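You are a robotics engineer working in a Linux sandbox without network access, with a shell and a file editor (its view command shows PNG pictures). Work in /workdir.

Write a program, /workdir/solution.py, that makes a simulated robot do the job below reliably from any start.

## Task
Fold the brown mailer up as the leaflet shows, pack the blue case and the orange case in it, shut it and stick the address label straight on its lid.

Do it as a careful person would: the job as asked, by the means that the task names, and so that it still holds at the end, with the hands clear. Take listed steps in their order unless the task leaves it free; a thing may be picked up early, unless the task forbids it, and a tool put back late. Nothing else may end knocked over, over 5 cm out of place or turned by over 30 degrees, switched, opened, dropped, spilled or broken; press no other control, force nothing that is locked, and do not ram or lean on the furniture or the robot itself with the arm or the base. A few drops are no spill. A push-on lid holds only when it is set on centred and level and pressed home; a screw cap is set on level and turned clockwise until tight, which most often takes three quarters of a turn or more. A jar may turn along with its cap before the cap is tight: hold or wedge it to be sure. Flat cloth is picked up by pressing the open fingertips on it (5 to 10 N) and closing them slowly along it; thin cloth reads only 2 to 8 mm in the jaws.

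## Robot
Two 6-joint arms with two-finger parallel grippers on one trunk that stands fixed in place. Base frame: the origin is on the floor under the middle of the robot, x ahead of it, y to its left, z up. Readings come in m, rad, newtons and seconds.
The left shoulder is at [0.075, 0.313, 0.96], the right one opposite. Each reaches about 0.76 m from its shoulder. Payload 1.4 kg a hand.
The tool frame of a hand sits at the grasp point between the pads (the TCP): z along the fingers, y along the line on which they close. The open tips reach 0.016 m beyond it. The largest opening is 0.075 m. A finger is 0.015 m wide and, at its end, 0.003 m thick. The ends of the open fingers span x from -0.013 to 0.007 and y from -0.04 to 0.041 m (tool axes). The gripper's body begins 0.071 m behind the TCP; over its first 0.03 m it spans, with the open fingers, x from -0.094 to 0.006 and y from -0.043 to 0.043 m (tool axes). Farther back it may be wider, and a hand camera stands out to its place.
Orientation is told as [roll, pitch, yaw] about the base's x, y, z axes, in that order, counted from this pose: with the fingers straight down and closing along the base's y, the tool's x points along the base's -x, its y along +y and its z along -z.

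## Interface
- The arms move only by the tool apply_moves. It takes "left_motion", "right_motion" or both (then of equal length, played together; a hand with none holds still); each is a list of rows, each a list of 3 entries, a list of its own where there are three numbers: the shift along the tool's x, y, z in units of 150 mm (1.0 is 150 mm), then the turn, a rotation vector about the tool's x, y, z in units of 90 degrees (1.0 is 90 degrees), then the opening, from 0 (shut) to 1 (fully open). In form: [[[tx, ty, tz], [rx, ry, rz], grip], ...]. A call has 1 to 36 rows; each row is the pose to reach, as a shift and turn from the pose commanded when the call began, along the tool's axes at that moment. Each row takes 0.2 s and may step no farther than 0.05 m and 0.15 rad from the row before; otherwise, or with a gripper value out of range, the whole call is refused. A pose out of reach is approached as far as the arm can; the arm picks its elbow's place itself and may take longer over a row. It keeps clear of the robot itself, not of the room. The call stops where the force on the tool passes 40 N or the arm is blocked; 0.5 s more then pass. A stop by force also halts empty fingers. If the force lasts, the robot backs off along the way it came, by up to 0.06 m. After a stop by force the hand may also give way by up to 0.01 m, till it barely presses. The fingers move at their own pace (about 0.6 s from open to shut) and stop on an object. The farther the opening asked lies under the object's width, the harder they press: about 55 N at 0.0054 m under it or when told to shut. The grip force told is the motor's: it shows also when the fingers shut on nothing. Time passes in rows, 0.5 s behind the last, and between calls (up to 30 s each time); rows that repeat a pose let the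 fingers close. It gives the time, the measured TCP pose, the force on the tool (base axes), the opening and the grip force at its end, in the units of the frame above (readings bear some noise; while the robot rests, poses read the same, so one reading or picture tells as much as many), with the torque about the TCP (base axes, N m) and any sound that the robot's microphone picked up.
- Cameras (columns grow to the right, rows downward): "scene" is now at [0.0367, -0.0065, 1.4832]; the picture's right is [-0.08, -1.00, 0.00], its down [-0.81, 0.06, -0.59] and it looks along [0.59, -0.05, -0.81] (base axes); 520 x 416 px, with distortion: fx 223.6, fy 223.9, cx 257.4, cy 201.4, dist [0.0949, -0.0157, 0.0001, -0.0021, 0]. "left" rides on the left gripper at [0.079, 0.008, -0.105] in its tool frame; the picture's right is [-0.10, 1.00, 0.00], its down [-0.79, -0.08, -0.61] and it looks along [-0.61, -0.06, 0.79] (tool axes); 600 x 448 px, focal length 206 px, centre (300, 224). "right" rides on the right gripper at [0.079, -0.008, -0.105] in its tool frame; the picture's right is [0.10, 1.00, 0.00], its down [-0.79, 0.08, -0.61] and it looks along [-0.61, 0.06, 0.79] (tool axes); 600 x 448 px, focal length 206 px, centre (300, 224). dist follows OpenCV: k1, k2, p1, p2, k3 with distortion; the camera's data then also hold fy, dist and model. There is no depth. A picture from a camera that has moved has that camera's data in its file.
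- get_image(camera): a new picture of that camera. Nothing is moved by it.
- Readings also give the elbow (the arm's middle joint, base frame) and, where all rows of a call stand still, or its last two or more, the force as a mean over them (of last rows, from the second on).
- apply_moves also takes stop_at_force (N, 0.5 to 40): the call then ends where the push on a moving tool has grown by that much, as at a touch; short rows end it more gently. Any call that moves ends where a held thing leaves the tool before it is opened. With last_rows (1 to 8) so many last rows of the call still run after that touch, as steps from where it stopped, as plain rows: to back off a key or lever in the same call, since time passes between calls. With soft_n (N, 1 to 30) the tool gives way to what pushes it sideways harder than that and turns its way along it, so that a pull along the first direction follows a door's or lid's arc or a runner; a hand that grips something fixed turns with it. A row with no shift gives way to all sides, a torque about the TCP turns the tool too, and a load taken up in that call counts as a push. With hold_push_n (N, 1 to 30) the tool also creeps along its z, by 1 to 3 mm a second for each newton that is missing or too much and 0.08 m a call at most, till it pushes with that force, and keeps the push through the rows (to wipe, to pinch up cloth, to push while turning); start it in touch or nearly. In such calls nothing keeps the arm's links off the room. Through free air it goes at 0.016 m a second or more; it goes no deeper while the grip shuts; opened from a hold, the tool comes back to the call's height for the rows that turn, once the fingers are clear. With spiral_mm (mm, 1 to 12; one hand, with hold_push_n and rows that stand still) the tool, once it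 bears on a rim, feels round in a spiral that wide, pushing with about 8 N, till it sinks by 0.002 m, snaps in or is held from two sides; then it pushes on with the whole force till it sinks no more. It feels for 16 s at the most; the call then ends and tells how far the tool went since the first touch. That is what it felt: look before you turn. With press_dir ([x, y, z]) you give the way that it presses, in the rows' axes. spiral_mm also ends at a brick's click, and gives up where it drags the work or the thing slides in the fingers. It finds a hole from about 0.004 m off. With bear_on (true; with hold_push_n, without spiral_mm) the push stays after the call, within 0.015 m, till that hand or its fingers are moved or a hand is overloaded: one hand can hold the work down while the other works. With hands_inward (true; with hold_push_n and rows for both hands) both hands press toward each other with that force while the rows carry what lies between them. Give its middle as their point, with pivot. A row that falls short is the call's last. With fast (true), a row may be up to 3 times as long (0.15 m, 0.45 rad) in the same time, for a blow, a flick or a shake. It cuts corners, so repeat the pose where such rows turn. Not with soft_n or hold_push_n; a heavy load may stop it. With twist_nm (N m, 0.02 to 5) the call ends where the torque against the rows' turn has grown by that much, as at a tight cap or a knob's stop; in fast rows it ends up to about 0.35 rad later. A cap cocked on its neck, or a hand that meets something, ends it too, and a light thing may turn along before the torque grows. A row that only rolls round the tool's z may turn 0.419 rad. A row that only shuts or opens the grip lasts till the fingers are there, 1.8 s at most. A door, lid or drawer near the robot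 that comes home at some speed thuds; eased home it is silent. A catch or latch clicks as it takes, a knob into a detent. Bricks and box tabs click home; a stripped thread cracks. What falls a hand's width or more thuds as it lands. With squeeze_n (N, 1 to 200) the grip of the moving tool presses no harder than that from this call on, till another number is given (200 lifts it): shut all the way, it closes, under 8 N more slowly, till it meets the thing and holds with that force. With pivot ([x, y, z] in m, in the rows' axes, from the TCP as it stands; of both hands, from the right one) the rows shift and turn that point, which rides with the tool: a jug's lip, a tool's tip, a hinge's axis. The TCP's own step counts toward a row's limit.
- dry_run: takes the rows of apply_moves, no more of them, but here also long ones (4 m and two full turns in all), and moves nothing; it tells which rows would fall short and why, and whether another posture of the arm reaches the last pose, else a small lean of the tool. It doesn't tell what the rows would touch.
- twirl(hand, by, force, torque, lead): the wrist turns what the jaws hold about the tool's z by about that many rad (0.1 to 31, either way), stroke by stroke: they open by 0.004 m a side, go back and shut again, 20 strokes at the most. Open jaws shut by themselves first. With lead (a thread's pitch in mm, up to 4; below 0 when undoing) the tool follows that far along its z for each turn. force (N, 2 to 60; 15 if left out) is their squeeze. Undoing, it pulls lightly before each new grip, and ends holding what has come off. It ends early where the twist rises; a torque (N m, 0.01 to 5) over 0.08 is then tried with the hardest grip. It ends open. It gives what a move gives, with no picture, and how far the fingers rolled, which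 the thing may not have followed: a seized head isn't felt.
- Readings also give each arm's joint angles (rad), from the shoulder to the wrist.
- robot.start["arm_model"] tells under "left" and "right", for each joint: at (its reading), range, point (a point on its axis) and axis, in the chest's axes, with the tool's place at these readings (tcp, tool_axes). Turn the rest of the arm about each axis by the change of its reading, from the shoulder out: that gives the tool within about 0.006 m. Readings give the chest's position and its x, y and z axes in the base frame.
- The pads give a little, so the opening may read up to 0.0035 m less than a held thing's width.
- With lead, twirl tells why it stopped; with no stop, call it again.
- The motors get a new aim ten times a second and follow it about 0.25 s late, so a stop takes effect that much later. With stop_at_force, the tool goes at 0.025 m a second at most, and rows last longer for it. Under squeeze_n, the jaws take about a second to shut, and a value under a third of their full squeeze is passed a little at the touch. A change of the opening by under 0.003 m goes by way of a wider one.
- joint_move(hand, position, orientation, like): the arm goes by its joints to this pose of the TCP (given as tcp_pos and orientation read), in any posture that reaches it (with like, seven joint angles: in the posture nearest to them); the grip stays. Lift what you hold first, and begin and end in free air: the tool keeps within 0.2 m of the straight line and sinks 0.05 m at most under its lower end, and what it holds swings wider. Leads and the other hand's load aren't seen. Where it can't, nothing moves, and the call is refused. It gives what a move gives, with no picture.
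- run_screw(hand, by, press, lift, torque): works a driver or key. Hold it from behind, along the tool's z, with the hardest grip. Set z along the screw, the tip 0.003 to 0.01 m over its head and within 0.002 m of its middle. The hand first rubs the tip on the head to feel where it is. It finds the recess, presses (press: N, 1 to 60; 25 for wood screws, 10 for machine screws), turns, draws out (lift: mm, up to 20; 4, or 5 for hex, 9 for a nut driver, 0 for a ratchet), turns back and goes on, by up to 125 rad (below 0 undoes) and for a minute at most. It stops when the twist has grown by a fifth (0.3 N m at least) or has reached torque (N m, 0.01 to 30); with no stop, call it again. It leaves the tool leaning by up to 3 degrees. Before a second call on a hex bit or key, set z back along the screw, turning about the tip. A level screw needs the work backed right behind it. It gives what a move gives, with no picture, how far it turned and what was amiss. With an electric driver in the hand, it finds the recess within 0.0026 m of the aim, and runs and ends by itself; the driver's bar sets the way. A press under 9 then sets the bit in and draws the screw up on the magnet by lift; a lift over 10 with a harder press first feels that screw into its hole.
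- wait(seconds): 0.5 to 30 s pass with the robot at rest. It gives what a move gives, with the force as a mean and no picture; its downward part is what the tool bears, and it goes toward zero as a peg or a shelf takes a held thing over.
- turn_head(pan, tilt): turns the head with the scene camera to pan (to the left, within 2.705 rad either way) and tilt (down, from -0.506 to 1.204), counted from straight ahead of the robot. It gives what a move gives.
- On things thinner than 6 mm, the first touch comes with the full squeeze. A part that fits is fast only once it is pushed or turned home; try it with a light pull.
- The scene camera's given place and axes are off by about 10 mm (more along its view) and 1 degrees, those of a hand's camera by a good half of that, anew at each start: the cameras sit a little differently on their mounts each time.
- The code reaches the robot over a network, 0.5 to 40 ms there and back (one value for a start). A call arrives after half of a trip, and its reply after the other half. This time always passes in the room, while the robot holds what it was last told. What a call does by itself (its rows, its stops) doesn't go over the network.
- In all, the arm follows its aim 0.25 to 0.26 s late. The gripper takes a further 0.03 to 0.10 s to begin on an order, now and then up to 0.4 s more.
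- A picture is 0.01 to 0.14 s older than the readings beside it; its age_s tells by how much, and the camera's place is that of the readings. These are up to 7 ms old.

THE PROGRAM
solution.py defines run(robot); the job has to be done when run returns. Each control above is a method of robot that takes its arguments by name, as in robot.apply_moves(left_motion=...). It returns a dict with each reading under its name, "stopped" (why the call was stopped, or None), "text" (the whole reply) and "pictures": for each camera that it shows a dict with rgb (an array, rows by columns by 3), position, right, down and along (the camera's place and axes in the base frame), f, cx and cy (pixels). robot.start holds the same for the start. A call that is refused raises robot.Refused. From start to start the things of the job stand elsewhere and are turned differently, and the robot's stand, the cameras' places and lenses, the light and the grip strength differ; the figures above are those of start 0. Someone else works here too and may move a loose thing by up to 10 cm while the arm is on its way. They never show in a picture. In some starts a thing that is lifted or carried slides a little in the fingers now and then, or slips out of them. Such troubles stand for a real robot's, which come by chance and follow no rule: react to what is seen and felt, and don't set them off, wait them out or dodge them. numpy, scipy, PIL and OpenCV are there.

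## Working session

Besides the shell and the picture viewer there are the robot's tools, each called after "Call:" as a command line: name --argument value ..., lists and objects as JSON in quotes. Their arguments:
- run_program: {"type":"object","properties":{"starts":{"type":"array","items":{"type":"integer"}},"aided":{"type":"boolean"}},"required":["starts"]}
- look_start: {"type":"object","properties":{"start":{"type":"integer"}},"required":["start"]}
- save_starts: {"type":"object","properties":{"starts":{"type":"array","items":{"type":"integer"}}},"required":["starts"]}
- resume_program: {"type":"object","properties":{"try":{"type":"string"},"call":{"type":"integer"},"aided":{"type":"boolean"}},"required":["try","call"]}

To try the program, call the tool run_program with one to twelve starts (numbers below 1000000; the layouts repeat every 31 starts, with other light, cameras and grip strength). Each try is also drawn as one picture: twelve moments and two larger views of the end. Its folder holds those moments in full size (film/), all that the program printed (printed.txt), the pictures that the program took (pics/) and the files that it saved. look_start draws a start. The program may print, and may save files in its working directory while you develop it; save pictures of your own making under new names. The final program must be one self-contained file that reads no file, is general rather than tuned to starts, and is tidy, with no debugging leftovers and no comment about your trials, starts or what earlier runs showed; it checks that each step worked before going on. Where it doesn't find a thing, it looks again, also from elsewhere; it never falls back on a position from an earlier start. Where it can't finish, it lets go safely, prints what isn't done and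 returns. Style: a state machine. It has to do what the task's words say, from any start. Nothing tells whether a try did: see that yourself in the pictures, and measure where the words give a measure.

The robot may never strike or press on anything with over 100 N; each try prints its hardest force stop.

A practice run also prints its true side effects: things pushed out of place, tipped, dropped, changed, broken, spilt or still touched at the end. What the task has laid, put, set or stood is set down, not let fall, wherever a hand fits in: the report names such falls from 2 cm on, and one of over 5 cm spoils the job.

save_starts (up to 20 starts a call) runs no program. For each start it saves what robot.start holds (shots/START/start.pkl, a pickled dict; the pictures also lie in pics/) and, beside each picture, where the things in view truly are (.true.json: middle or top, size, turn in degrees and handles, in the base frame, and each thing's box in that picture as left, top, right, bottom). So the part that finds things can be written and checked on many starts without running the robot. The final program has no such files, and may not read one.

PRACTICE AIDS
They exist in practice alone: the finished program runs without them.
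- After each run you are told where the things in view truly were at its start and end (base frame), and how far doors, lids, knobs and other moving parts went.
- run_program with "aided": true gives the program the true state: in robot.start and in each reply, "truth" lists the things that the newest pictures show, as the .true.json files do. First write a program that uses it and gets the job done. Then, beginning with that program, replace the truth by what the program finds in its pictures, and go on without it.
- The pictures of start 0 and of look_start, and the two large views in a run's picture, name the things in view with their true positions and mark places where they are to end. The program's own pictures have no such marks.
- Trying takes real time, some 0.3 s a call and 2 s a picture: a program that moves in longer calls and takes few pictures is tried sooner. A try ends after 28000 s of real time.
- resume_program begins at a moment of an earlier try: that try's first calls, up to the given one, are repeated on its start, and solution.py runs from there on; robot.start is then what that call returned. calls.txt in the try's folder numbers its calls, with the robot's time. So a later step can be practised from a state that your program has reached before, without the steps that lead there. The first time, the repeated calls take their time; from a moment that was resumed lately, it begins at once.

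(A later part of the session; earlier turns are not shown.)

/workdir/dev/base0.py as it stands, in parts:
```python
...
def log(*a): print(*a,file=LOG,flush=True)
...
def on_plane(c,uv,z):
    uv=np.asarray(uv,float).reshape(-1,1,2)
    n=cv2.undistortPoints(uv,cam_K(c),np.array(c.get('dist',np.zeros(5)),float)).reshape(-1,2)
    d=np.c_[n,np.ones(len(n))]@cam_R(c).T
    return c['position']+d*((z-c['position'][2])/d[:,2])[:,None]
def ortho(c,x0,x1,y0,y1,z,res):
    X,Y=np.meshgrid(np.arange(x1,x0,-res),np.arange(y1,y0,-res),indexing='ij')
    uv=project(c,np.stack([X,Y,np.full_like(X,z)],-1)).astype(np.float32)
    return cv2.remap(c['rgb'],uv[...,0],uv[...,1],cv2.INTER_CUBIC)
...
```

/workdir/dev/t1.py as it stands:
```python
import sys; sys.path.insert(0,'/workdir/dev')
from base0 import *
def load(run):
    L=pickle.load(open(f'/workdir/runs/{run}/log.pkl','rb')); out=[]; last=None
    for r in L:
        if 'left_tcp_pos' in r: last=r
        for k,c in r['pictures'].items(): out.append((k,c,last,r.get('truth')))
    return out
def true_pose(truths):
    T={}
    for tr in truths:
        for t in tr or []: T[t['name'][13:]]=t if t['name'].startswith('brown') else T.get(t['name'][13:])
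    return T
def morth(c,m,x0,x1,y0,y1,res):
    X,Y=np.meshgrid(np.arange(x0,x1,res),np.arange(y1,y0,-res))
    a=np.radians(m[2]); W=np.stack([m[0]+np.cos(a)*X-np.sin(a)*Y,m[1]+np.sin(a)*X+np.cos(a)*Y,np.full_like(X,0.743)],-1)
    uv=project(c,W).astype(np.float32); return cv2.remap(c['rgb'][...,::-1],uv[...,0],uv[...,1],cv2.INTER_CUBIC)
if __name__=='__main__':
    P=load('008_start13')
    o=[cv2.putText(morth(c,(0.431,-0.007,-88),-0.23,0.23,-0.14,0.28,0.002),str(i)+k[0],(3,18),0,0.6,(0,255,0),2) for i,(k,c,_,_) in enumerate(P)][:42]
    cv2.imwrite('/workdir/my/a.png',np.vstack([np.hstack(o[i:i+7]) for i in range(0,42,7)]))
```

Call:
resume_program --try "runs/076_start13" --call 346 --aided true

```text
start 13: the program ran to its end; ended at 687 s after 29 calls; force stops 0; side effects: none; picture: runs/077_start13/film.png
truly, at the start (base frame, m): brown mailer middle [0.431, -0.007, 0.741], turned -88.0 degrees; blue case middle [0.578, 0.268, 0.748], turned 11.0 degrees; brown mailer inside top [0.435, -0.006, 0.743], turned -88.0 degrees; orange case middle [0.593, 0.175, 0.748], turned 90.0 degrees; address label middle [0.512, -0.339, 0.815], turned -79.0 degrees; brown mailer right front ear middle [0.359, -0.11, 0.741], turned to -0.0 degrees (shut 90.0, open 0.0); brown mailer right outer wall middle [0.434, -0.118, 0.741], turned to -0.0 degrees (shut 90.0, open 0.0); brown mailer front wall middle [0.354, -0.009, 0.741], turned to 0.0 degrees (shut 90.0, open 0.0); brown mailer right wall top middle [0.435, -0.148, 0.741], turned to -0.0 degrees (shut 90.0, open 0.0); brown mailer left front ear middle [0.352, 0.092, 0.741], turned to -0.0 degrees (shut 90.0, open 0.0); brown mailer right inner wall middle [0.436, -0.178, 0.741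], turned to -0.0 degrees (shut 90.0, open 0.0); brown mailer left inner wall middle [0.426, 0.165, 0.741], turned to -0.0 degrees (shut 90.0, open 0.0); brown mailer left wall top middle [0.427, 0.135, 0.741], turned to -0.0 degrees (shut 90.0, open 0.0); brown mailer left outer wall middle [0.428, 0.104, 0.741], turned to -0.0 degrees (shut 90.0, open 0.0); brown mailer right back ear middle [0.51, -0.106, 0.741], turned to 0.0 degrees (shut 90.0, open 0.0); brown mailer back wall middle [0.508, -0.004, 0.741], turned to -0.0 degrees (shut 90.0, open 0.0)
truly, at the end (base frame, m): brown mailer inside top [0.391, 0.078, 0.743], turned -90.0 degrees; address label middle [0.393, 0.058, 0.797], turned -89.0 degrees; yellow lead middle [0.363, 0.462, 0.743]; green lead middle [0.445, 0.462, 0.743]; yellow plug middle [0.34, 0.588, 0.748], turned 4.0 degrees; yellow plug middle [0.386, 0.588, 0.748], turned 175.0 degrees; green plug middle [0.424, 0.588, 0.747], turned 179.0 degrees; brown mailer left wall top middle [0.387, 0.158, 0.797], turned to 79.9 degrees (shut 90.0, open 0.0); green plug middle [0.47, 0.588, 0.747], turned 11.0 degrees; label feeder middle [0.559, -0.33, 0.777], turned -79.0 degrees; brown mailer left inner wall middle [0.387, 0.154, 0.771], turned to 99.3 degrees (shut 90.0, open 0.0); brown mailer lid middle [0.388, 0.078, 0.794], turned to 91.4 degrees (shut 90.0, open 0.0); brown mailer front wall middle [0.334, 0.078, 0.768], turned to 81.6 degrees (shut 90.0, open 0.0); brown mailer tuck flap middle [0.34, 0.078, 0.768], turned to 87.9 degrees (shut 90.0, open 0.0); brown mailer back wall middle [0.436, 0.078, 0.769], turned to 91.4 degrees (shut 90.0, open 0.0); green knurled adaptor middle [0.51, -0.725, 0.767], turned -90.0 degrees
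truly, parts that move: brown mailer right front ear turns from 90 (shut) to 0 (open) degrees: -0 at the start, -0 to 89.8 on the way, 89.8 at the end; brown mailer right outer wall turns from 90 (shut) to 0 (open) degrees: -0 at the start, -0 to 89.5 on the way, 89.5 at the end; brown mailer front wall turns from 90 (shut) to 0 (open) degrees: 0 at the start, 0 to 81.6 on the way, 81.6 at the end; brown mailer right wall top turns from 90 (shut) to 0 (open) degrees: -0 at the start, -0 to 83.1 on the way, 83.1 at the end; brown mailer left front ear turns from 90 (shut) to 0 (open) degrees: -0 at the start, -0 to 89.7 on the way, 89.7 at the end; brown mailer right inner wall turns from 90 (shut) to 0 (open) degrees: -0 at the start, -0 to 96.1 on the way, 96.1 at the end; brown mailer left inner wall turns from 90 (shut) to 0 (open) degrees: -0 at the start, -0 to 99.3 on the way, 99.3 at the end; brown mailer left wall top turns from 90 (shut) to 0 (open) degrees: -0 at the start, -0 to 79.9 on the way, 79.9 at the end
```

```bash
cd /workdir; ./l | grep -v feeder; python dev/crop.py 77 .39,.06,.81 .085 last 16
```

```text
    over {'name': 'address label', 'centre': [0.404, 0.061, 0.842], 'size': [0.05, 0.07, 0.0], 'yaw': -88.0, 'tilt': 34, 'foot_top_z': [0.823, 0.862]}
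over r tip [ 18.6  -8.5 119.5] lag [ 0.7 -0.5 -0.4] F [ 2. -0.  0.] g0.2/28 back 82 flap 83 front 82 lw 99 lid 92 rw 98 | m 0 0 0 
    touch {'name': 'address label', 'centre': [0.407, 0.059, 0.813], 'size': [0.05, 0.07, 0.0], 'yaw': -88.0, 'tilt': 24, 'foot_top_z': [0.798, 0.828]}
touch r tip [ 19.  -10.2  85.7] lag [ 1.  -1.2 -1.2] F [0. 1. 1.] g0.2/27 back 82 flap 83 front 82 lw 99 lid 92 rw 98 | m 0 0 0 
    laid {'name': 'address label', 'centre': [0.404, 0.059, 0.801], 'size': [0.05, 0.07, 0.0], 'yaw': -89.0, 'tilt': 2, 'foot_top_z': [0.796, 0.806]}
laid r tip [ 19.3 -14.2  64.7] lag [ 1.2 -0.3  2.5] F [ 1. -0.  2.] g0.2/28 back 82 flap 79 front 82 lw 99 lid 99 rw 98 | m 0 0 0 
kept laid t 661.4
    held {'name': 'address label', 'centre': [0.404, 0.059, 0.8], 'size': [0.05, 0.07, 0.0], 'yaw': -89.0, 'tilt': 3, 'foot_top_z': [0.795, 0.805]}
held r tip [ 19.3 -14.4  63.5] lag [ 1.2 -0.5  1.4] F [ 0. -0.  3.] g0.2/28 back 83 flap 78 front 82 lw 99 lid 100 rw 98 | m 0 0 0 
held l tip [18.1 28.3 58.6] lag [ 0.2 -1.6  0.6] F [0. 0. 7.] g0.2/40 back 83 flap 78 front 82 lw 99 lid 100 rw 98 | m 0 0 0 
    open {'name': 'address label', 'centre': [0.404, 0.059, 0.798], 'size': [0.05, 0.07, 0.0], 'yaw': -89.0, 'tilt': 3, 'foot_top_z': [0.795, 0.801]}
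open r tip [ 20.6 -15.5  66.7] lag [ 2.4 -1.6 -0.4] F [-0.  1.  0.] g12.4/0 back 83 flap 78 front 82 lw 99 lid 100 rw 98 | m 0 0 0 
   CHECK right trunk 2 at [ 18. -50.  75.]
   CHECK right trunk 3 at [ 18. -75.  87.]
    out {'name': 'address label', 'centre': [0.403, 0.059, 0.796], 'size': [0.05, 0.07, 0.0], 'yaw': -89.0, 'tilt': 3, 'foot_top_z': [0.795, 0.798]}
out r tip [ 19.6 -60.1  79.6] lag [ 1.6 -0.  -0.4] F [-1.  1. -1.] g12.4/0 back 83 flap 78 front 82 lw 99 lid 100 rw 98 | m 0 0 0 
    wiped {'name': 'address label', 'centre': [0.393, 0.058, 0.797], 'size': [0.05, 0.07, 0.0], 'yaw': -89.0, 'tilt': 3, 'foot_top_z': [0.795, 0.798]}
wiped r tip [495.9 -95.9 244.9] lag [-0.5  1.7  0.9] F [-1. -0.  0.] g75.0/0 back 91 flap 88 front 82 lid 91 rw 98 | m -0 -2 -1 
kept wiped t 682.4
    end {'name': 'address label', 'centre': [0.393, 0.058, 0.797], 'size': [0.05, 0.07, 0.0], 'yaw': -89.0, 'tilt': 3, 'foot_top_z': [0.795, 0.798]}
end r tip [495.9 -95.9 245. ] lag [-0.5  1.7  1. ] F [0. 0. 0.] g75.0/0 back 91 flap 88 front 82 lid 91 | m -0 -2 -1 
375 687.0 s get_image
```

View /workdir/my/a.png

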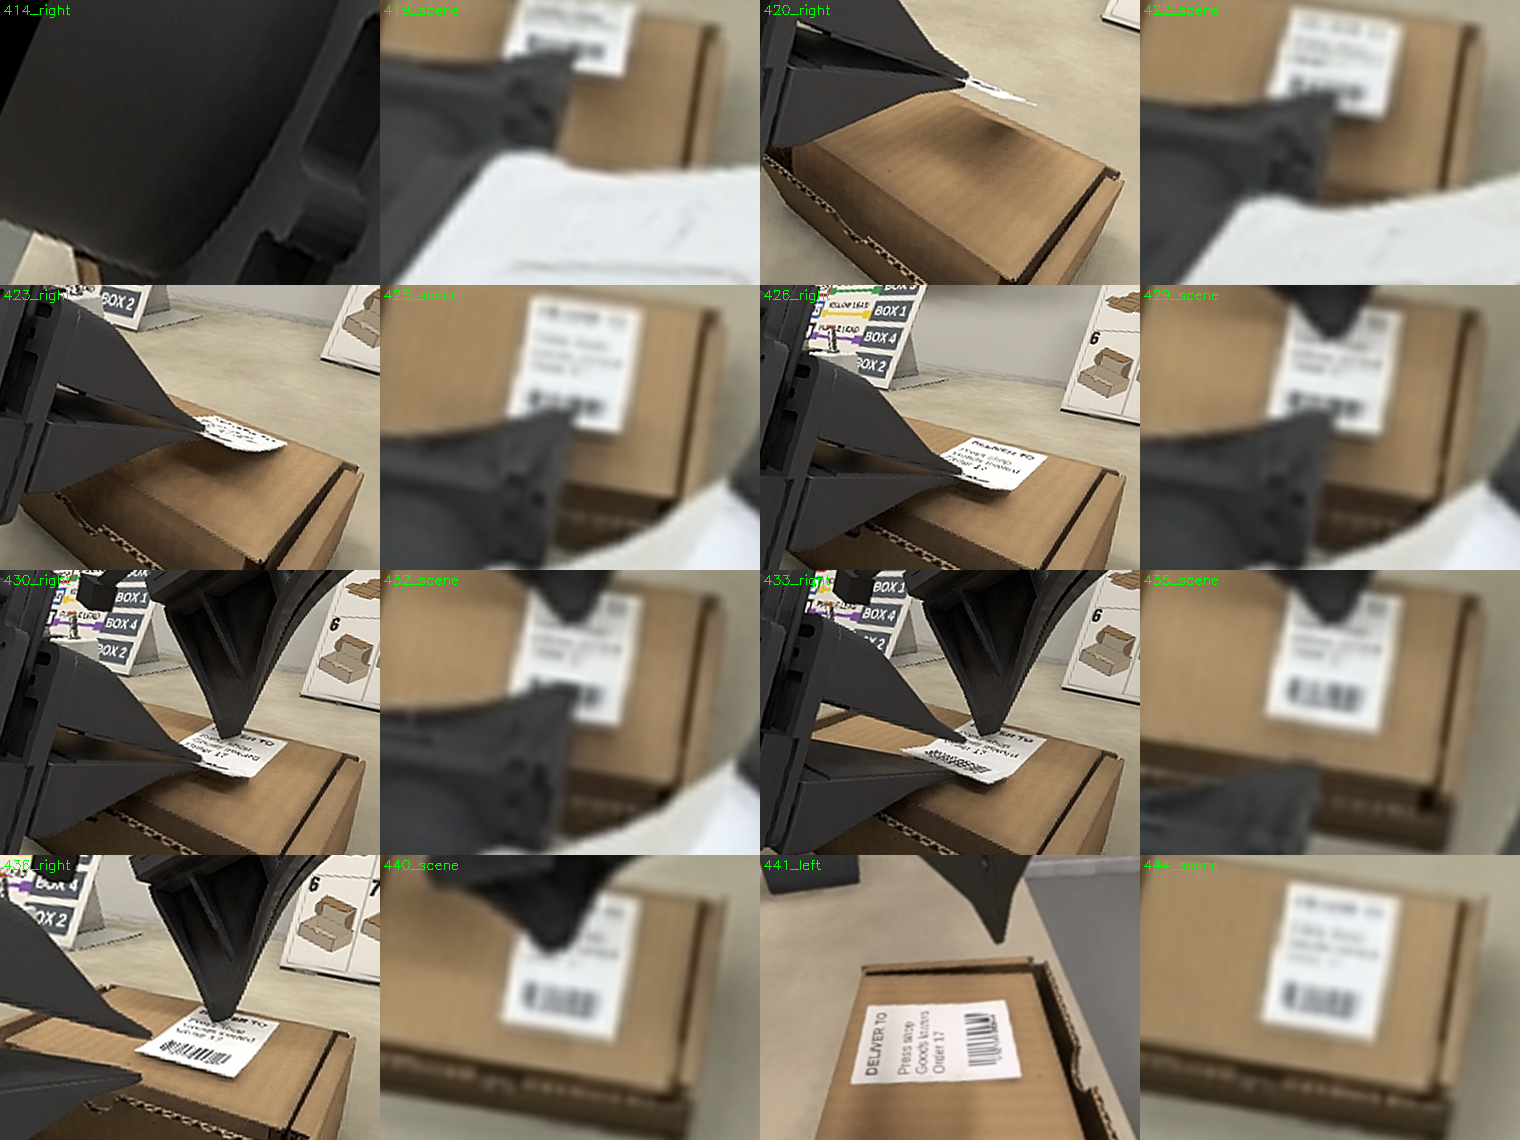

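```bash
cd /workdir; cat dev/base0.py | sed -n 1,81p | grep -v "^$" | tail -50; cat dev/t2.py dev/t6.py dev/cal.py dev/fake.py
```

```text
        for l in s.last['text'].split('\n'):
            if 'reach' in l or 'sound' in l or 'heard' in l: log(l)
        s.log.append(s.last)
        return s.last
    def pic(s,c):
        r=s.r.get_image(camera=c); s.log.append(r); return r['pictures'][c]
    def save(s):
        pickle.dump(s.log,open('log.pkl','wb'))
def Rx(a): c,s=np.cos(a),np.sin(a); return np.array([[1,0,0],[0,c,-s],[0,s,c]])
def Ry(a): c,s=np.cos(a),np.sin(a); return np.array([[c,0,s],[0,1,0],[-s,0,c]])
def Rz(a): c,s=np.cos(a),np.sin(a); return np.array([[c,-s,0],[s,c,0],[0,0,1]])
SIDE={'left':1,'right':-1}
QLO=np.array([-2.583,-1.536,0.035,-1.536,0.035,-2.059]); QHI=np.array([3.019,2.059,3.054,1.536,3.107,2.059])
L1=0.264; L2=np.hypot(0.245,0.06); B2=np.arctan2(0.06,0.245)
def ik(h,p,R):
    s=SIDE[h]; W=np.array(p)-R@[0.044,0,0.1663]-[0.06,0.3*s,0.96]
    t=np.arctan2(W[1],W[0]); M=Rz(-t)@R@DOWN
    phi,al,ga=Rot.from_matrix(M).as_euler('YXZ')
    r=np.hypot(W[0],W[1])-0.02+0.074*np.sin(phi); z=W[2]+0.074*np.cos(phi)
    d=np.hypot(r,z); c=(d*d-L1*L1-L2*L2)/(2*L1*L2)
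    if abs(c)>1: return None
    e=np.arccos(c); q2=np.arctan2(r,z)-np.arctan2(L2*np.sin(e),L1+L2*np.cos(e)); q3=e+B2
    return np.array([-s*t,q2,q3,phi-q2-q3+np.pi,np.pi/2+s*al,s*ga])
def ok(h,p,R,m=0.03):
    q=ik(h,p,R)
    return q is not None and (q>QLO+m).all() and (q<QHI-m).all() and q[2]>B2+0.25
def cam_R(c): return np.array([c['right'],c['down'],c['along']],float).T
def cam_K(c): return np.array([[c['f'],0,c['cx']],[0,c.get('fy',c['f']),c['cy']],[0,0,1.]])
def project(c,P):
    X=(np.asarray(P,float)-c['position'])@cam_R(c)
    x,y=X[...,0]/X[...,2],X[...,1]/X[...,2]
    if 'dist' in c:
        k1,k2,p1,p2,k3=c['dist']; r2=x*x+y*y; k=1+k1*r2+k2*r2*r2+k3*r2**3
        x,y=x*k+2*p1*x*y+p2*(r2+2*x*x),y*k+p1*(r2+2*y*y)+2*p2*x*y
    return np.stack([x*c['f']+c['cx'],y*c.get('fy',c['f'])+c['cy']],-1)
def on_plane(c,uv,z):
    uv=np.asarray(uv,float).reshape(-1,1,2)
    n=cv2.undistortPoints(uv,cam_K(c),np.array(c.get('dist',np.zeros(5)),float)).reshape(-1,2)
    d=np.c_[n,np.ones(len(n))]@cam_R(c).T
    return c['position']+d*((z-c['position'][2])/d[:,2])[:,None]
def ortho(c,x0,x1,y0,y1,z,res):
    X,Y=np.meshgrid(np.arange(x1,x0,-res),np.arange(y1,y0,-res),indexing='ij')
    uv=project(c,np.stack([X,Y,np.full_like(X,z)],-1)).astype(np.float32)
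    return cv2.remap(c['rgb'],uv[...,0],uv[...,1],cv2.INTER_CUBIC)
def angles(r):
    o={}
    for t in r.get('truth',[]):
        if 'now' in t and 'mailer' in t['name']: o[''.join(w[0] for w in t['name'].split()[2:])]=t['now']
        if t['name']=='brown mailer': o['m']=(t['centre'],t['yaw'],t['tilt'])
    return o
from t1 import *
from scipy.ndimage import map_coordinates, gaussian_filter1d
half=[(0,-93.5),(8,-97),(12,-104),(80,-104),(80,-102.5),(100,-101),(124.3,-87),(124.3,-57),(124.3,-51.2),(138.5,-51.2),(138.5,-47),(198.3,-44),(198.3,-9),(201,-9),(201,9),(198.3,9),(198.3,44),(138.5,47),(138.5,51.2),(124.3,51.2),(124.3,57),(124.3,87),(100,101),(80,102.5),(72,107),(80,108),(90,113.5),(105,128.5),(117,147),(117,176.5),(72,193),(67.3,200),(67.3,225),(64.5,237),(57,245),(45,248),(0,248)]
def samples(half,step=3):
    poly=np.array(half+[(-x,y) for x,y in half[-2:0:-1]],float); P=[];N=[]
    for a,b in zip(poly,np.roll(poly,-1,0)):
        L=np.linalg.norm(b-a); n=int((L-2)/step)
        for k in range(n):
            P.append(a+(b-a)*(1+(L-2)*(k+.5)/n)/L); N.append([(b-a)[1]/L,-(b-a)[0]/L])
    return np.array(P)/1000,np.array(N)
def moved(c,x,centre):
    Q=ex(x[3:]); d=dict(c); d['position']=Q@(c['position']-centre)+centre+x[:3]
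    for k in('right','down','along'): d[k]=Q@c[k]
    return d
def fit(c,m,half,ranges=(24,18,12,8,5,3,3,2)):
    P,N=samples(half); M=Rz(np.radians(m[2])); o=np.array([m[0],m[1],0.74])
    P=np.c_[P,np.zeros(len(P))]@M.T+o; N=np.c_[N,np.zeros(len(N))]@M.T; T=np.cross([0,0,1],N)
    im=np.log(c['rgb'].astype(np.float32)+8); ch=np.clip(im[...,0]-im[...,2],-1,1.0); lum=im[...,1]
    c=dict(c); c['position']=np.array(c['position']); tot=np.zeros(6)
    for rg in ranges:
        facing=np.sum(N*(c['position']-P),1)>0
        Q=P+np.outer(np.where(facing,0.0008,0.003),[0,0,1])
        z=(Q-c['position'])@c['along']; u=project(c,Q); t=project(c,Q+T*1e-3)-u; n=np.c_[t[:,1],-t[:,0]]; n/=np.linalg.norm(n,axis=1)[:,None]
        n*=np.sign(np.sum(n*(project(c,Q+N*1e-3)-u),1))[:,None]
        s=np.arange(-rg-4,rg+4.01,0.5); U=u[:,None]+n[:,None]*s[None,:,None]
        h,w=ch.shape; ins=(z>0.03)&(u[:,0]>3)&(u[:,0]<w-4)&(u[:,1]>3)&(u[:,1]<h-4)
        pr=cv2.remap(ch,U[...,0].astype(np.float32),U[...,1].astype(np.float32),cv2.INTER_LINEAR,borderMode=cv2.BORDER_REPLICATE)
        pl=cv2.remap(lum,U[...,0].astype(np.float32),U[...,1].astype(np.float32),cv2.INTER_LINEAR,borderMode=cv2.BORDER_REPLICATE)
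        g=-gaussian_filter1d(pr,2.4,order=1)*2; 
        good=(np.roll(pl,6,1)>4.3)&(np.roll(pl,-7,1)>4.3)&(np.roll(pr,6,1)<0.9)
        g=(g*good)[:,8:-8]; ss=s[8:-8]; k=np.clip(np.argmax(g*np.exp(-.5*(ss/rg/1.5)**2),1),1,len(ss)-2); i=np.arange(len(k))
        a,b,cc=g[i,k-1],g[i,k],g[i,k+1]; d=ss[k]+0.5*np.clip((a-cc)/(2*(a-2*b+cc)-1e-9),-1,1)
        use=ins&(b>0.03)
        J=np.stack([np.sum((project(moved(c,np.eye(6)[j]*1e-5,o),Q)-u)*n,1)/1e-5 for j in range(6)],1)[use]; d=d[use]; x=np.zeros(6)
        pri=np.diag(1/np.array([.01]*3+[.05]*3)**2)*(10 if rg>6 else 0.3)
        for it in range(8):
            r=d-J@x; sc=max(rg/3*0.8**it,0.6); wt=1/(1+(r/sc)**2)**2/sc**2
            x=np.linalg.solve(J.T@(J*wt[:,None])+pri,J.T@(wt*d))
        c=moved(c,x,o)
    return c,np.mean(abs(r)<1),np.sum(abs(r)<1),np.median(abs(r))
def morth2(c,m,res=0.0005):
    X,Y=np.meshgrid(np.arange(-0.21,0.21,res)+res/2,np.arange(0.26,-0.12,-res))
    a=np.radians(m[2]); W=np.stack([m[0]+np.cos(a)*X-np.sin(a)*Y,m[1]+np.sin(a)*X+np.cos(a)*Y,np.full_like(X,0.743)],-1)
    uv=project(c,W).astype(np.float32); im=cv2.remap(c['rgb'][...,::-1],uv[...,0],uv[...,1],cv2.INTER_CUBIC).astype(np.float32)
    D=np.linalg.norm(W-c['position'],axis=-1); hgt=c['position'][2]-0.743
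    dark=cv2.dilate(cv2.erode((im[...,1]<75).astype(np.uint8),np.ones((5,5))),np.ones((25,25)))
    return im,(1-dark)*(hgt/D**2)**6*(((W-c['position'])@c['along'])>0.03)
RUNS={'008_start13':(0.431,-0.007,-88),'008_start26':(0.340,0.022,-70),'008_start7':(0.357,0.062,-103)}
if __name__=='__main__':
    S=0;Wt=0
    for run,m in RUNS.items():
        out=[]
        for i,(k,c,r,_) in enumerate(load(run)):
            c2,fr,n,md=fit(c,m,half); out.append((k,c,c2,r,fr,n,md))
            if k!='scene' and fr>0.7 and n>120:
                im,w=morth2(c2,m); S=S+im*w[...,None]; Wt=Wt+w
        print(run,[(k[0],round(fr,2),int(n)) for k,_,_,_,fr,n,md in out if fr<0.75])
        pickle.dump(out,open(f'/workdir/my/fit_{run}.pkl','wb'))
    im=S/(Wt[...,None]+1e-9); im=((im+im[:,::-1])/2).clip(0,255).astype(np.uint8); cv2.imwrite('/workdir/my/mosaic.png',im)
    im=cv2.resize(im[:,400:],None,fx=2,fy=2,interpolation=cv2.INTER_CUBIC)
    px=lambda x,y:(int(round((x+10)*4)),int(round((260-y)*4+0.5)))
    for v in range(0,210,10): cv2.line(im,px(v,260),px(v,257),(0,0,0)); cv2.line(im,px(v,-120),px(v,-117),(0,0,0))
    for x,y in half: cv2.circle(im,px(x,y),2,(255,0,0),-1)
    cv2.imwrite('/workdir/my/a.png',im)
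from t3 import *
def find_tips(rgb):
    g=rgb.astype(np.float32).mean(2)
    top=150; roi=g[top:250,190:410]
    dark=np.percentile(roi,5); bright=np.percentile(roi[:60],60)
    mask=(roi<dark+0.42*(bright-dark)).astype(np.uint8)
    mask=cv2.morphologyEx(mask,cv2.MORPH_OPEN,np.ones((3,3),np.uint8))
    n,lab=cv2.connectedComponents(mask); tips=[]
    for lo,hi in ((15,80),(145,205)):
        ids=lab[-1,lo:hi]; ids=ids[ids>0]
        if not len(ids): return None
        ys,xs=np.nonzero(lab==np.bincount(ids).argmax()); y0=ys.min(); x0=int(round(xs[ys<=y0+1].mean()))+190; y0+=top
        if y0<top+8: return None
        patch=g[y0-6:y0+7,x0-11:x0+12]
        bg=np.r_[patch[1:4,5:-5].ravel(),patch[3:8,3:6].ravel(),patch[3:8,-6:-3].ravel()]
        fg=np.percentile(g[y0+6:y0+12,x0-5:x0+6],25)
        if bg.std()>0.1*(np.median(bg)-fg): return None
        a=np.clip((np.median(bg)-patch)/(np.median(bg)-fg),-0.2,1)[:,4:-4]; w=a.sum(1)
        k=np.argmax(w>2.0); v=k-1+(2.0-w[k-1])/(w[k]-w[k-1])
        a2=np.clip(a-0.15,0,1); cx=(a2*np.arange(-7,8)).sum(1)/(a2.sum(1)+1e-9)
        tips.append([x0+np.interp(v+2,np.arange(13),cx),y0-6+v])
    return np.array(tips)
if __name__=='__main__':
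    for run in RUNS:
        for h in SIDE:
            T=[find_tips(c['rgb']) for k,c,r,_ in load(run) if k==h and r[h+'_finger_gap']>0.07]
            print(run,h,[t.ravel().round(1).tolist() for t in T if t is not None])
    for h in SIDE:
        A=[];B=[]
        for s in range(31):
            d=pickle.load(open(f'/workdir/shots/{s}/start.pkl','rb')); c=d['pictures'][h]; R=R_of(d[h+'_orientation']); p=np.array(d[h+'_tcp_pos'])
            B.append(np.r_[R.T@(c['position']-p),Rot.from_matrix(R.T@cam_R(c)).as_rotvec()])
            t=find_tips(c['rgb'])
            if t is None: continue
            c2=dict(c,position=R.T@(c['position']-p),right=R.T@c['right'],down=R.T@c['down'],along=R.T@c['along'])
            A.append(on_plane(c2,t,0.016)[:,:2].ravel())
        print(h,len(A),np.mean(A,0),np.std(A,0),np.mean(B,0),np.std(B,0))
# offline calibration of a start from the 008 data
import sys; sys.path.insert(0,'/workdir/dev'); sys.path.insert(0,'/workdir/src')
from t6 import *
import a_geom as G
TIP=np.array([[0.005,-0.039,0.016],[0.005,0.039,0.016]])
def calib(run,h,tips=True):
    P=[(c,r) for k,c,r,_ in load(run) if k==h and r[h+'_finger_gap']>0.07]
    T=np.median([t for t in (find_tips(c['rgb']) for c,r in P) if t is not None],0)
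    c,r=P[0]; R=R_of(r[h+'_orientation']); p=np.array(r[h+'_tcp_pos'])
    pc=R.T@(c['position']-p); Rc=R.T@cam_R(c)
    D=data(run,h)
    def tipuv(x):
        Q=ex(x[12:15]); X=((TIP-x[9:12])@Q-pc)@Rc
        return X[:,:2]/X[:,2:]*c['f']+[c['cx'],c['cy']]
    def res(x):
        o=[]
        for q,p,R,pt,Rt,r in D:
            pp,RR=G.chain(h,q+x[:6])[:2]; pp=pp+x[6:9]+RR@x[9:12]; RR=RR@ex(x[12:15])
            o+=[(pp-pt)*1000,np.degrees(rv(RR@Rt.T))*4]
        return np.r_[np.concatenate(o),x[:6]/[.015,.03,.03,.07,.03,.03],x[6:9]/0.02,x[9:12]/0.01,x[12:15]/0.015,(tipuv(x)-T).ravel()/(0.3 if tips else 1e3)]
    s=least_squares(res,np.zeros(15),loss='soft_l1',f_scale=1.5); x=s.x; r=s.fun[:6*len(D)].reshape(-1,6)
    print(run,h,np.degrees(x[:6]).round(1),(x[6:12]*1000).round(1),np.degrees(x[12:]).round(1),'rms',r[:,:3].std(0).round(1),(r[:,3:].std(0)/4).round(2),(tipuv(x)-T).ravel().round(1))
    return x
if __name__=='__main__':
    for run in RUNS:
        for h in SIDE: calib(run,h,False)
        o={h:calib(run,h) for h in SIDE}
        pickle.dump(o,open(f'/workdir/my/cal_{run.split("start")[1]}.pkl','wb'))
# kinematic smoke test of solution.py: no physics
import sys,os,pickle,json,glob,re,numpy as np
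from scipy.spatial.transform import Rotation as Rot
os.makedirs('/tmp/fake',exist_ok=True); os.chdir('/tmp/fake'); open('log.txt','w')
src=open('/workdir/solution.py').read(); DOWN=np.diag([-1.,1,-1])
class Fake:
    class Refused(Exception): pass
    def __init__(s):
        s.start=pickle.load(open('/workdir/shots/13/start.pkl','rb'))
        T={t['name']:t for f in glob.glob('/workdir/shots/13/pics/*.true.json') for t in json.load(open(f))['things']}
        k=re.search(r"restore\('(/[^']+)'\)",src)
        if k:
            d=pickle.load(open(k[1],'rb')); x,y,a,f=d['m']; T={'brown mailer':dict(T['brown mailer'],centre=[x,y,0.741],yaw=np.degrees(a))}
            for h in('left','right'):
                s.start[h+'_tcp_pos']=d[h]['told'][0]; s.start[h+'_orientation']=Rot.from_matrix(d[h]['told'][1]@DOWN).as_euler('xyz')
        s.start['truth']=list(T.values()); s.r=dict(s.start,text='',stopped=None); s.t=0
    def apply_moves(s,**k):
        s.r=dict(s.r)
        for h in('left','right'):
            if h+'_motion' in k:
                rows=k[h+'_motion']; assert len(rows)<=36; t,r,g=rows[-1]; R=Rot.from_euler('xyz',s.r[h+'_orientation']).as_matrix()@DOWN
                s.r[h+'_tcp_pos']=np.array(s.r[h+'_tcp_pos'])+R@t*0.15; s.r[h+'_orientation']=Rot.from_matrix(R@Rot.from_rotvec(np.array(r)*np.pi/2).as_matrix()@DOWN).as_euler('xyz'); s.r[h+'_finger_gap']=g*0.075
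        s.t+=0.2*len(rows)+0.5; return s.r
    def get_image(s,camera): return s.r
    def turn_head(s,**k): return s.r
    def wait(s,seconds): s.t+=seconds; return s.r
g={}; exec(compile(src,'/workdir/solution.py','exec'),g); g['FAKE']=True; f=Fake()
try: g['run'](f)
finally:
    for l in open('log.txt'):
        if len(sys.argv)>1 or 'tight' in l or 'CHECK' in l: print(l[:200],end='' if len(l)<=200 else '\n')
    print('fake time %.0f'%f.t)
```

View /workdir/my/mosaic.png

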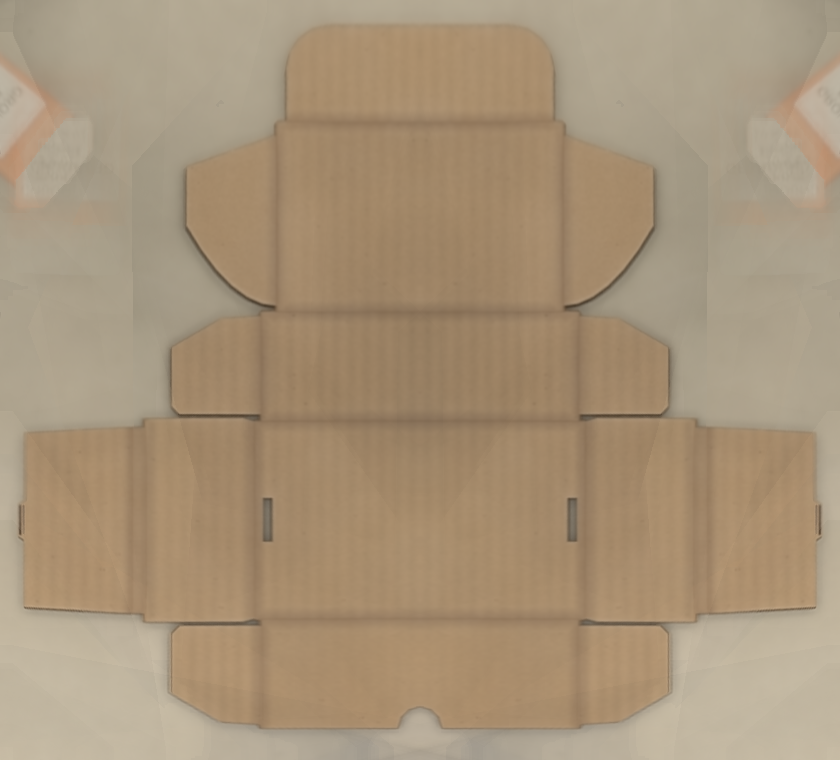

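```bash
cd /workdir; python - <<'EOF'
import sys; sys.path.insert(0,'dev')
from base0 import *
import cv2
ims=[]
for s in range(31):
    d=pickle.load(open(f'shots/{s}/start.pkl','rb')); c=d['pictures']['scene']
    o=ortho(c,0.12,0.92,-0.6,0.7,0.74,0.0042)[...,::-1].copy(); cv2.putText(o,str(s),(3,14),0,.5,(0,255,0),2); ims.append(o)
print({k:v for k,v in c.items() if k!='rgb'}); print([k for k in d])
while len(ims)%5: ims.append(ims[0]*0)
cv2.imwrite('my/a.png',np.vstack([np.hstack(ims[i:i+5]) for i in range(0,len(ims),5)]))
EOF
```

```text
{'position': array([ 0.0354, -0.0064,  1.4726]), 'right': array([-0.0776, -0.997 ,  0.    ]), 'down': array([-0.8428,  0.0656, -0.5342]), 'along': array([ 0.5326, -0.0414, -0.8454]), 'f': 264.4, 'cx': 257.4, 'cy': 201.4, 'fy': 264.7, 'dist': array([ 0.0949, -0.0157,  0.0001, -0.0021,  0.    ]), 'model': 'radial', 'age_s': 0.018}
['stopped', 'text', 'time', 'left_tcp_pos', 'left_orientation', 'left_wrist_force', 'left_wrist_torque', 'left_finger_gap', 'left_grip_force', 'left_joint angles', 'left_elbow', 'right_tcp_pos', 'right_orientation', 'right_wrist_force', 'right_wrist_torque', 'right_finger_gap', 'right_grip_force', 'right_joint angles', 'right_elbow', 'chest position', 'chest axes', 'head pan, tilt', 'pictures', 'arm_model']
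```

View /workdir/my/a.png

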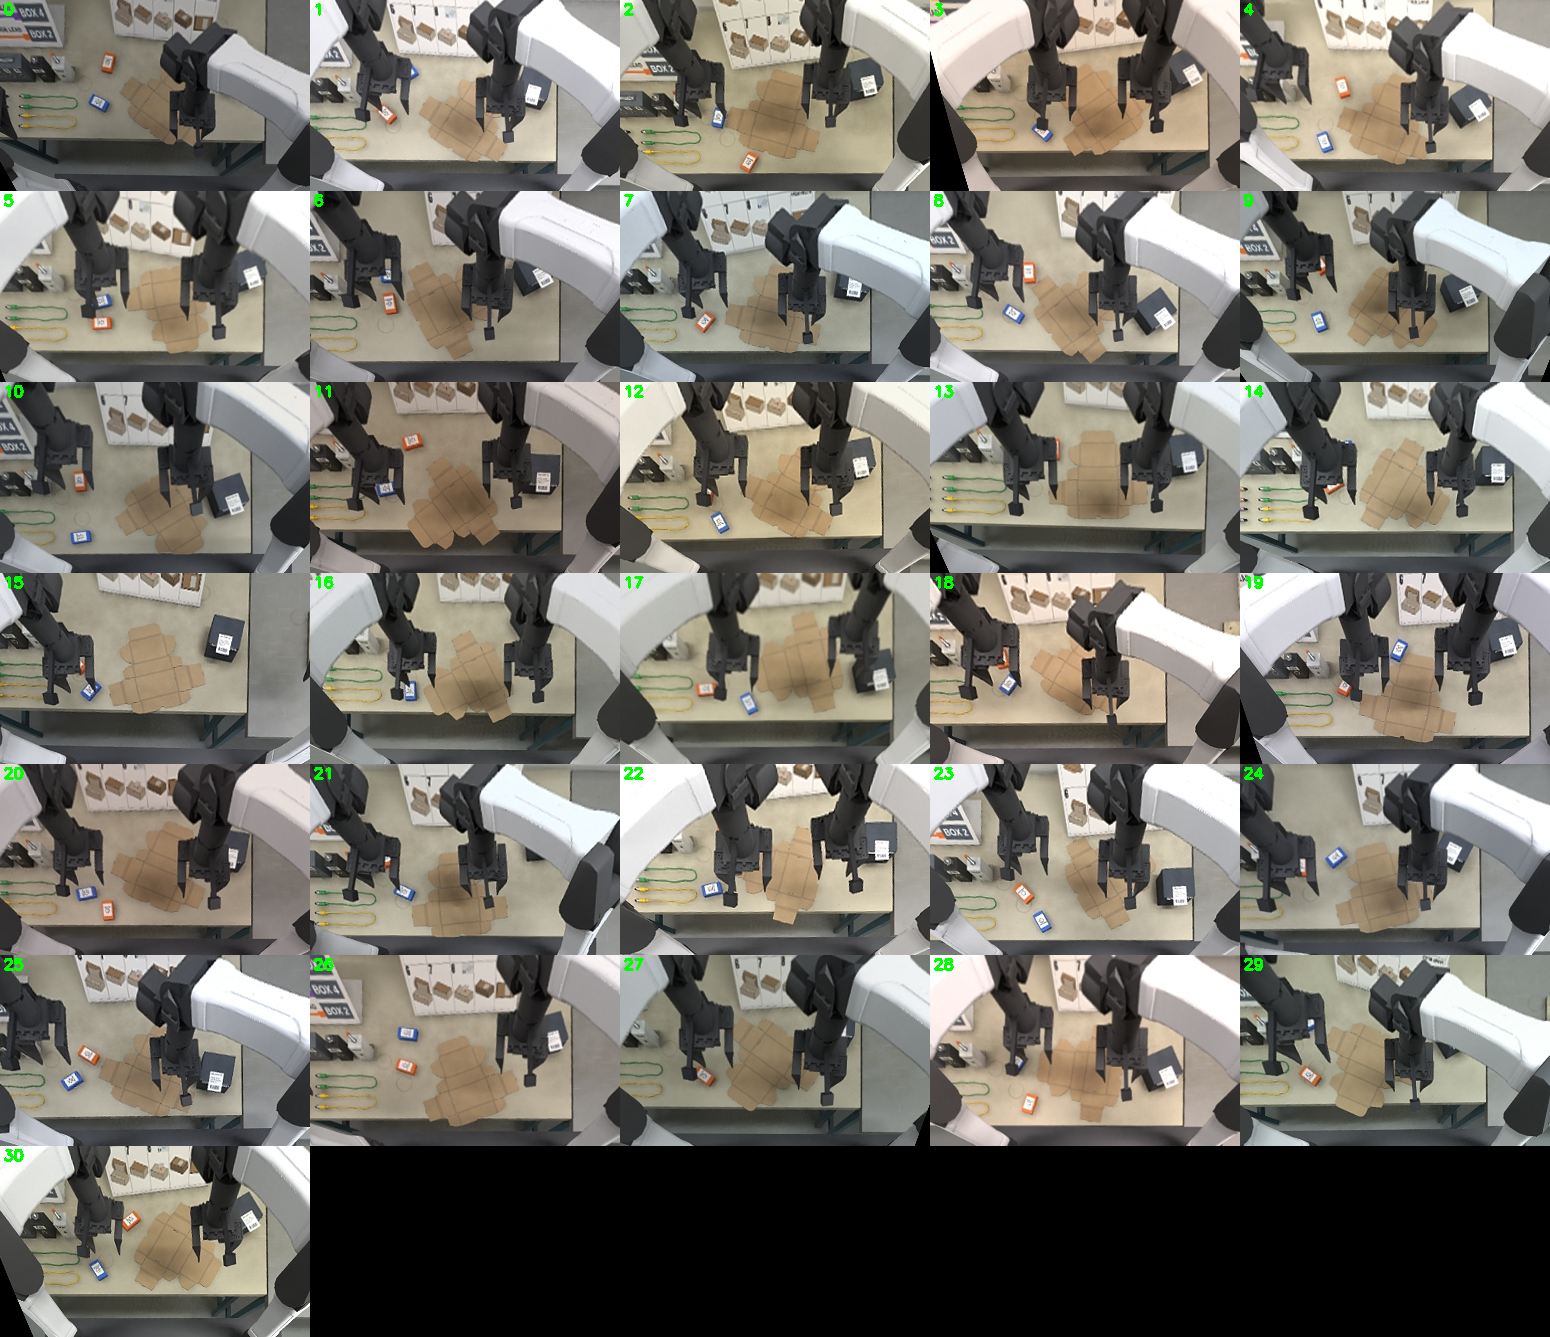

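```bash
cd /workdir; cat > /tmp/c.py <<'EOF'
import sys; sys.path.insert(0,'dev')
from base0 import *
import cv2,glob,json
def feat(rgb):
    L=np.log(cv2.GaussianBlur(rgb.astype(np.float32),(0,0),0.7)+4); return L[...,0]-L[...,2],L[...,1]-(L[...,0]+L[...,2])/2,L[...,1]
rows=[]
fs=[f'shots/{s}/pics/000_{c}.png' for s,c in((26,'scene'),(15,'scene'),(7,'right'),(18,'right'))]
fs=[glob.glob(f'shots/{s}/pics/*{c}.png')[0] for s,c in((26,'scene'),(15,'scene'),(7,'right'),(18,'right'))]+['runs/073_start13/pics/345_scene.png','runs/077_start13/pics/423_right.png']
for f in fs:
    im=cv2.imread(f); a,g,l=feat(im[...,::-1]); r=lambda x:cv2.resize(x,(375,290))
    cm=lambda x,lo,hi:cv2.applyColorMap(np.uint8(np.clip((x-lo)/(hi-lo),0,1)*255),cv2.COLORMAP_TURBO)
    rows.append(np.hstack([r(im),r(cm(a,-.1,.9))]))
cv2.imwrite('my/a.png',np.vstack([np.hstack(rows[i:i+2]) for i in(0,2,4)]))
for s in range(0,31,2):
    d=pickle.load(open(f'shots/{s}/start.pkl','rb')); o=[]
    for k,c in d['pictures'].items():
        a,g,l=feat(c['rgb']); h,w=a.shape; u,v=np.meshgrid(np.arange(0,w,3),np.arange(0,h,3)); P=on_plane(c,np.c_[u.ravel(),v.ravel()],.74); z=(P-c['position'])@c['along']
        m=(P[:,0]>.3)&(P[:,0]<.65)&(abs(P[:,1])<.35)&(z>0)&(l[v,u].ravel()>4.4); A=a[v,u].ravel()[m]; G=g[v,u].ravel()[m]; Lm=l[v,u].ravel()[m]
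        if m.sum()<200: o.append(k+' -'); continue
        hi,e=np.histogram(A,np.arange(-.2,1,.02)); hi=np.convolve(hi,[1,2,1],'same'); pk=[i for i in range(1,len(hi)-1) if hi[i]>=hi[i-1] and hi[i]>hi[i+1] and hi[i]>hi.max()*.12]
        o.append(k[0]+' '+' '.join('(%.2f %.2f %d)'%(e[i]+.01,np.median(G[abs(A-e[i])<.03]),np.exp(np.median(Lm[abs(A-e[i])<.03]))) for i in pk))
    print(s,' | '.join(o))
EOF
python /tmp/c.py
```

```text
0 s (-0.05 -0.01 126) (0.13 0.04 131) (0.37 0.04 112) | r (0.19 0.04 167) (0.41 0.04 148) | l (-0.03 0.03 84) (0.13 0.05 178) (0.35 0.05 159)
2 s (0.25 0.07 166) (0.49 0.07 132) | r (0.19 0.06 166) (0.43 0.06 131) | l (0.21 0.04 153) (0.45 0.04 121)
4 s (-0.11 -0.01 102) (0.05 -0.00 210) (0.21 0.04 194) (0.45 0.05 151) | r (0.17 0.05 192) (0.41 0.06 153) | l (0.23 0.04 179) (0.47 0.05 141)
6 s (0.17 0.03 148) (0.41 0.03 117) | r (0.01 0.03 123) (0.11 0.06 146) (0.35 0.06 115) | l (0.15 0.04 150) (0.39 0.04 121)
8 s (-0.15 -0.02 94) (-0.01 -0.01 181) (0.15 0.03 189) (0.41 0.04 146) | r (-0.13 0.01 94) (0.17 0.06 190) (0.43 0.07 150) | l (0.21 0.03 164) (0.47 0.03 130)
10 s (0.13 0.04 149) (0.35 0.04 121) | r (-0.05 0.03 199) (0.07 0.06 155) (0.29 0.06 126) | l (0.09 0.04 186) (0.31 0.04 157)
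12 s (0.27 0.06 189) (0.51 0.07 147) | r (0.27 0.04 199) (0.49 0.04 159) | l (0.19 0.05 205) (0.41 0.06 166)
14 s (0.13 0.06 188) (0.35 0.06 161) | r (0.11 0.06 211) (0.33 0.06 177) | l (0.15 0.05 191) (0.39 0.05 156)
16 s (0.17 0.06 165) (0.41 0.06 142) | r (0.07 0.04 147) (0.19 0.06 205) (0.43 0.07 177) | l (0.19 0.06 219) (0.43 0.06 181)
18 s (0.07 -0.01 165) (0.15 0.00 160) (0.25 0.03 192) (0.49 0.03 162) | r (0.19 0.04 158) (0.41 0.05 134) | l (0.21 0.03 194) (0.43 0.03 164)
20 s (0.21 0.02 147) (0.47 0.02 117) | r (0.17 0.01 168) (0.41 0.02 137) | l (0.17 0.03 168) (0.41 0.03 127)
22 s (-0.01 -0.01 86) (0.19 0.04 199) (0.41 0.05 160) | r (0.17 0.04 203) (0.39 0.05 162) | l (0.15 0.05 206) (0.37 0.06 165)
24 s (-0.07 -0.00 140) (-0.01 0.01 153) (0.11 0.04 173) (0.35 0.04 132) | r (0.05 0.01 166) (0.17 0.03 188) (0.41 0.03 138) | l (0.13 0.06 174) (0.37 0.06 131)
26 s (0.19 0.03 162) (0.43 0.04 132) | r (0.19 0.04 169) (0.43 0.05 135) | l (0.15 0.04 168) (0.37 0.04 143)
28 s (-0.05 -0.03 97) (0.05 -0.02 165) (0.25 0.02 192) (0.49 0.03 143) | r (-0.09 -0.01 101) (0.01 0.00 251) (0.23 0.05 196) (0.47 0.05 148) | l (0.27 0.04 195) (0.51 0.05 148)
30 s (0.19 0.06 182) (0.43 0.07 145) | r (0.21 0.06 208) (0.45 0.06 165) | l (0.21 0.05 198) (0.45 0.06 160)
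```

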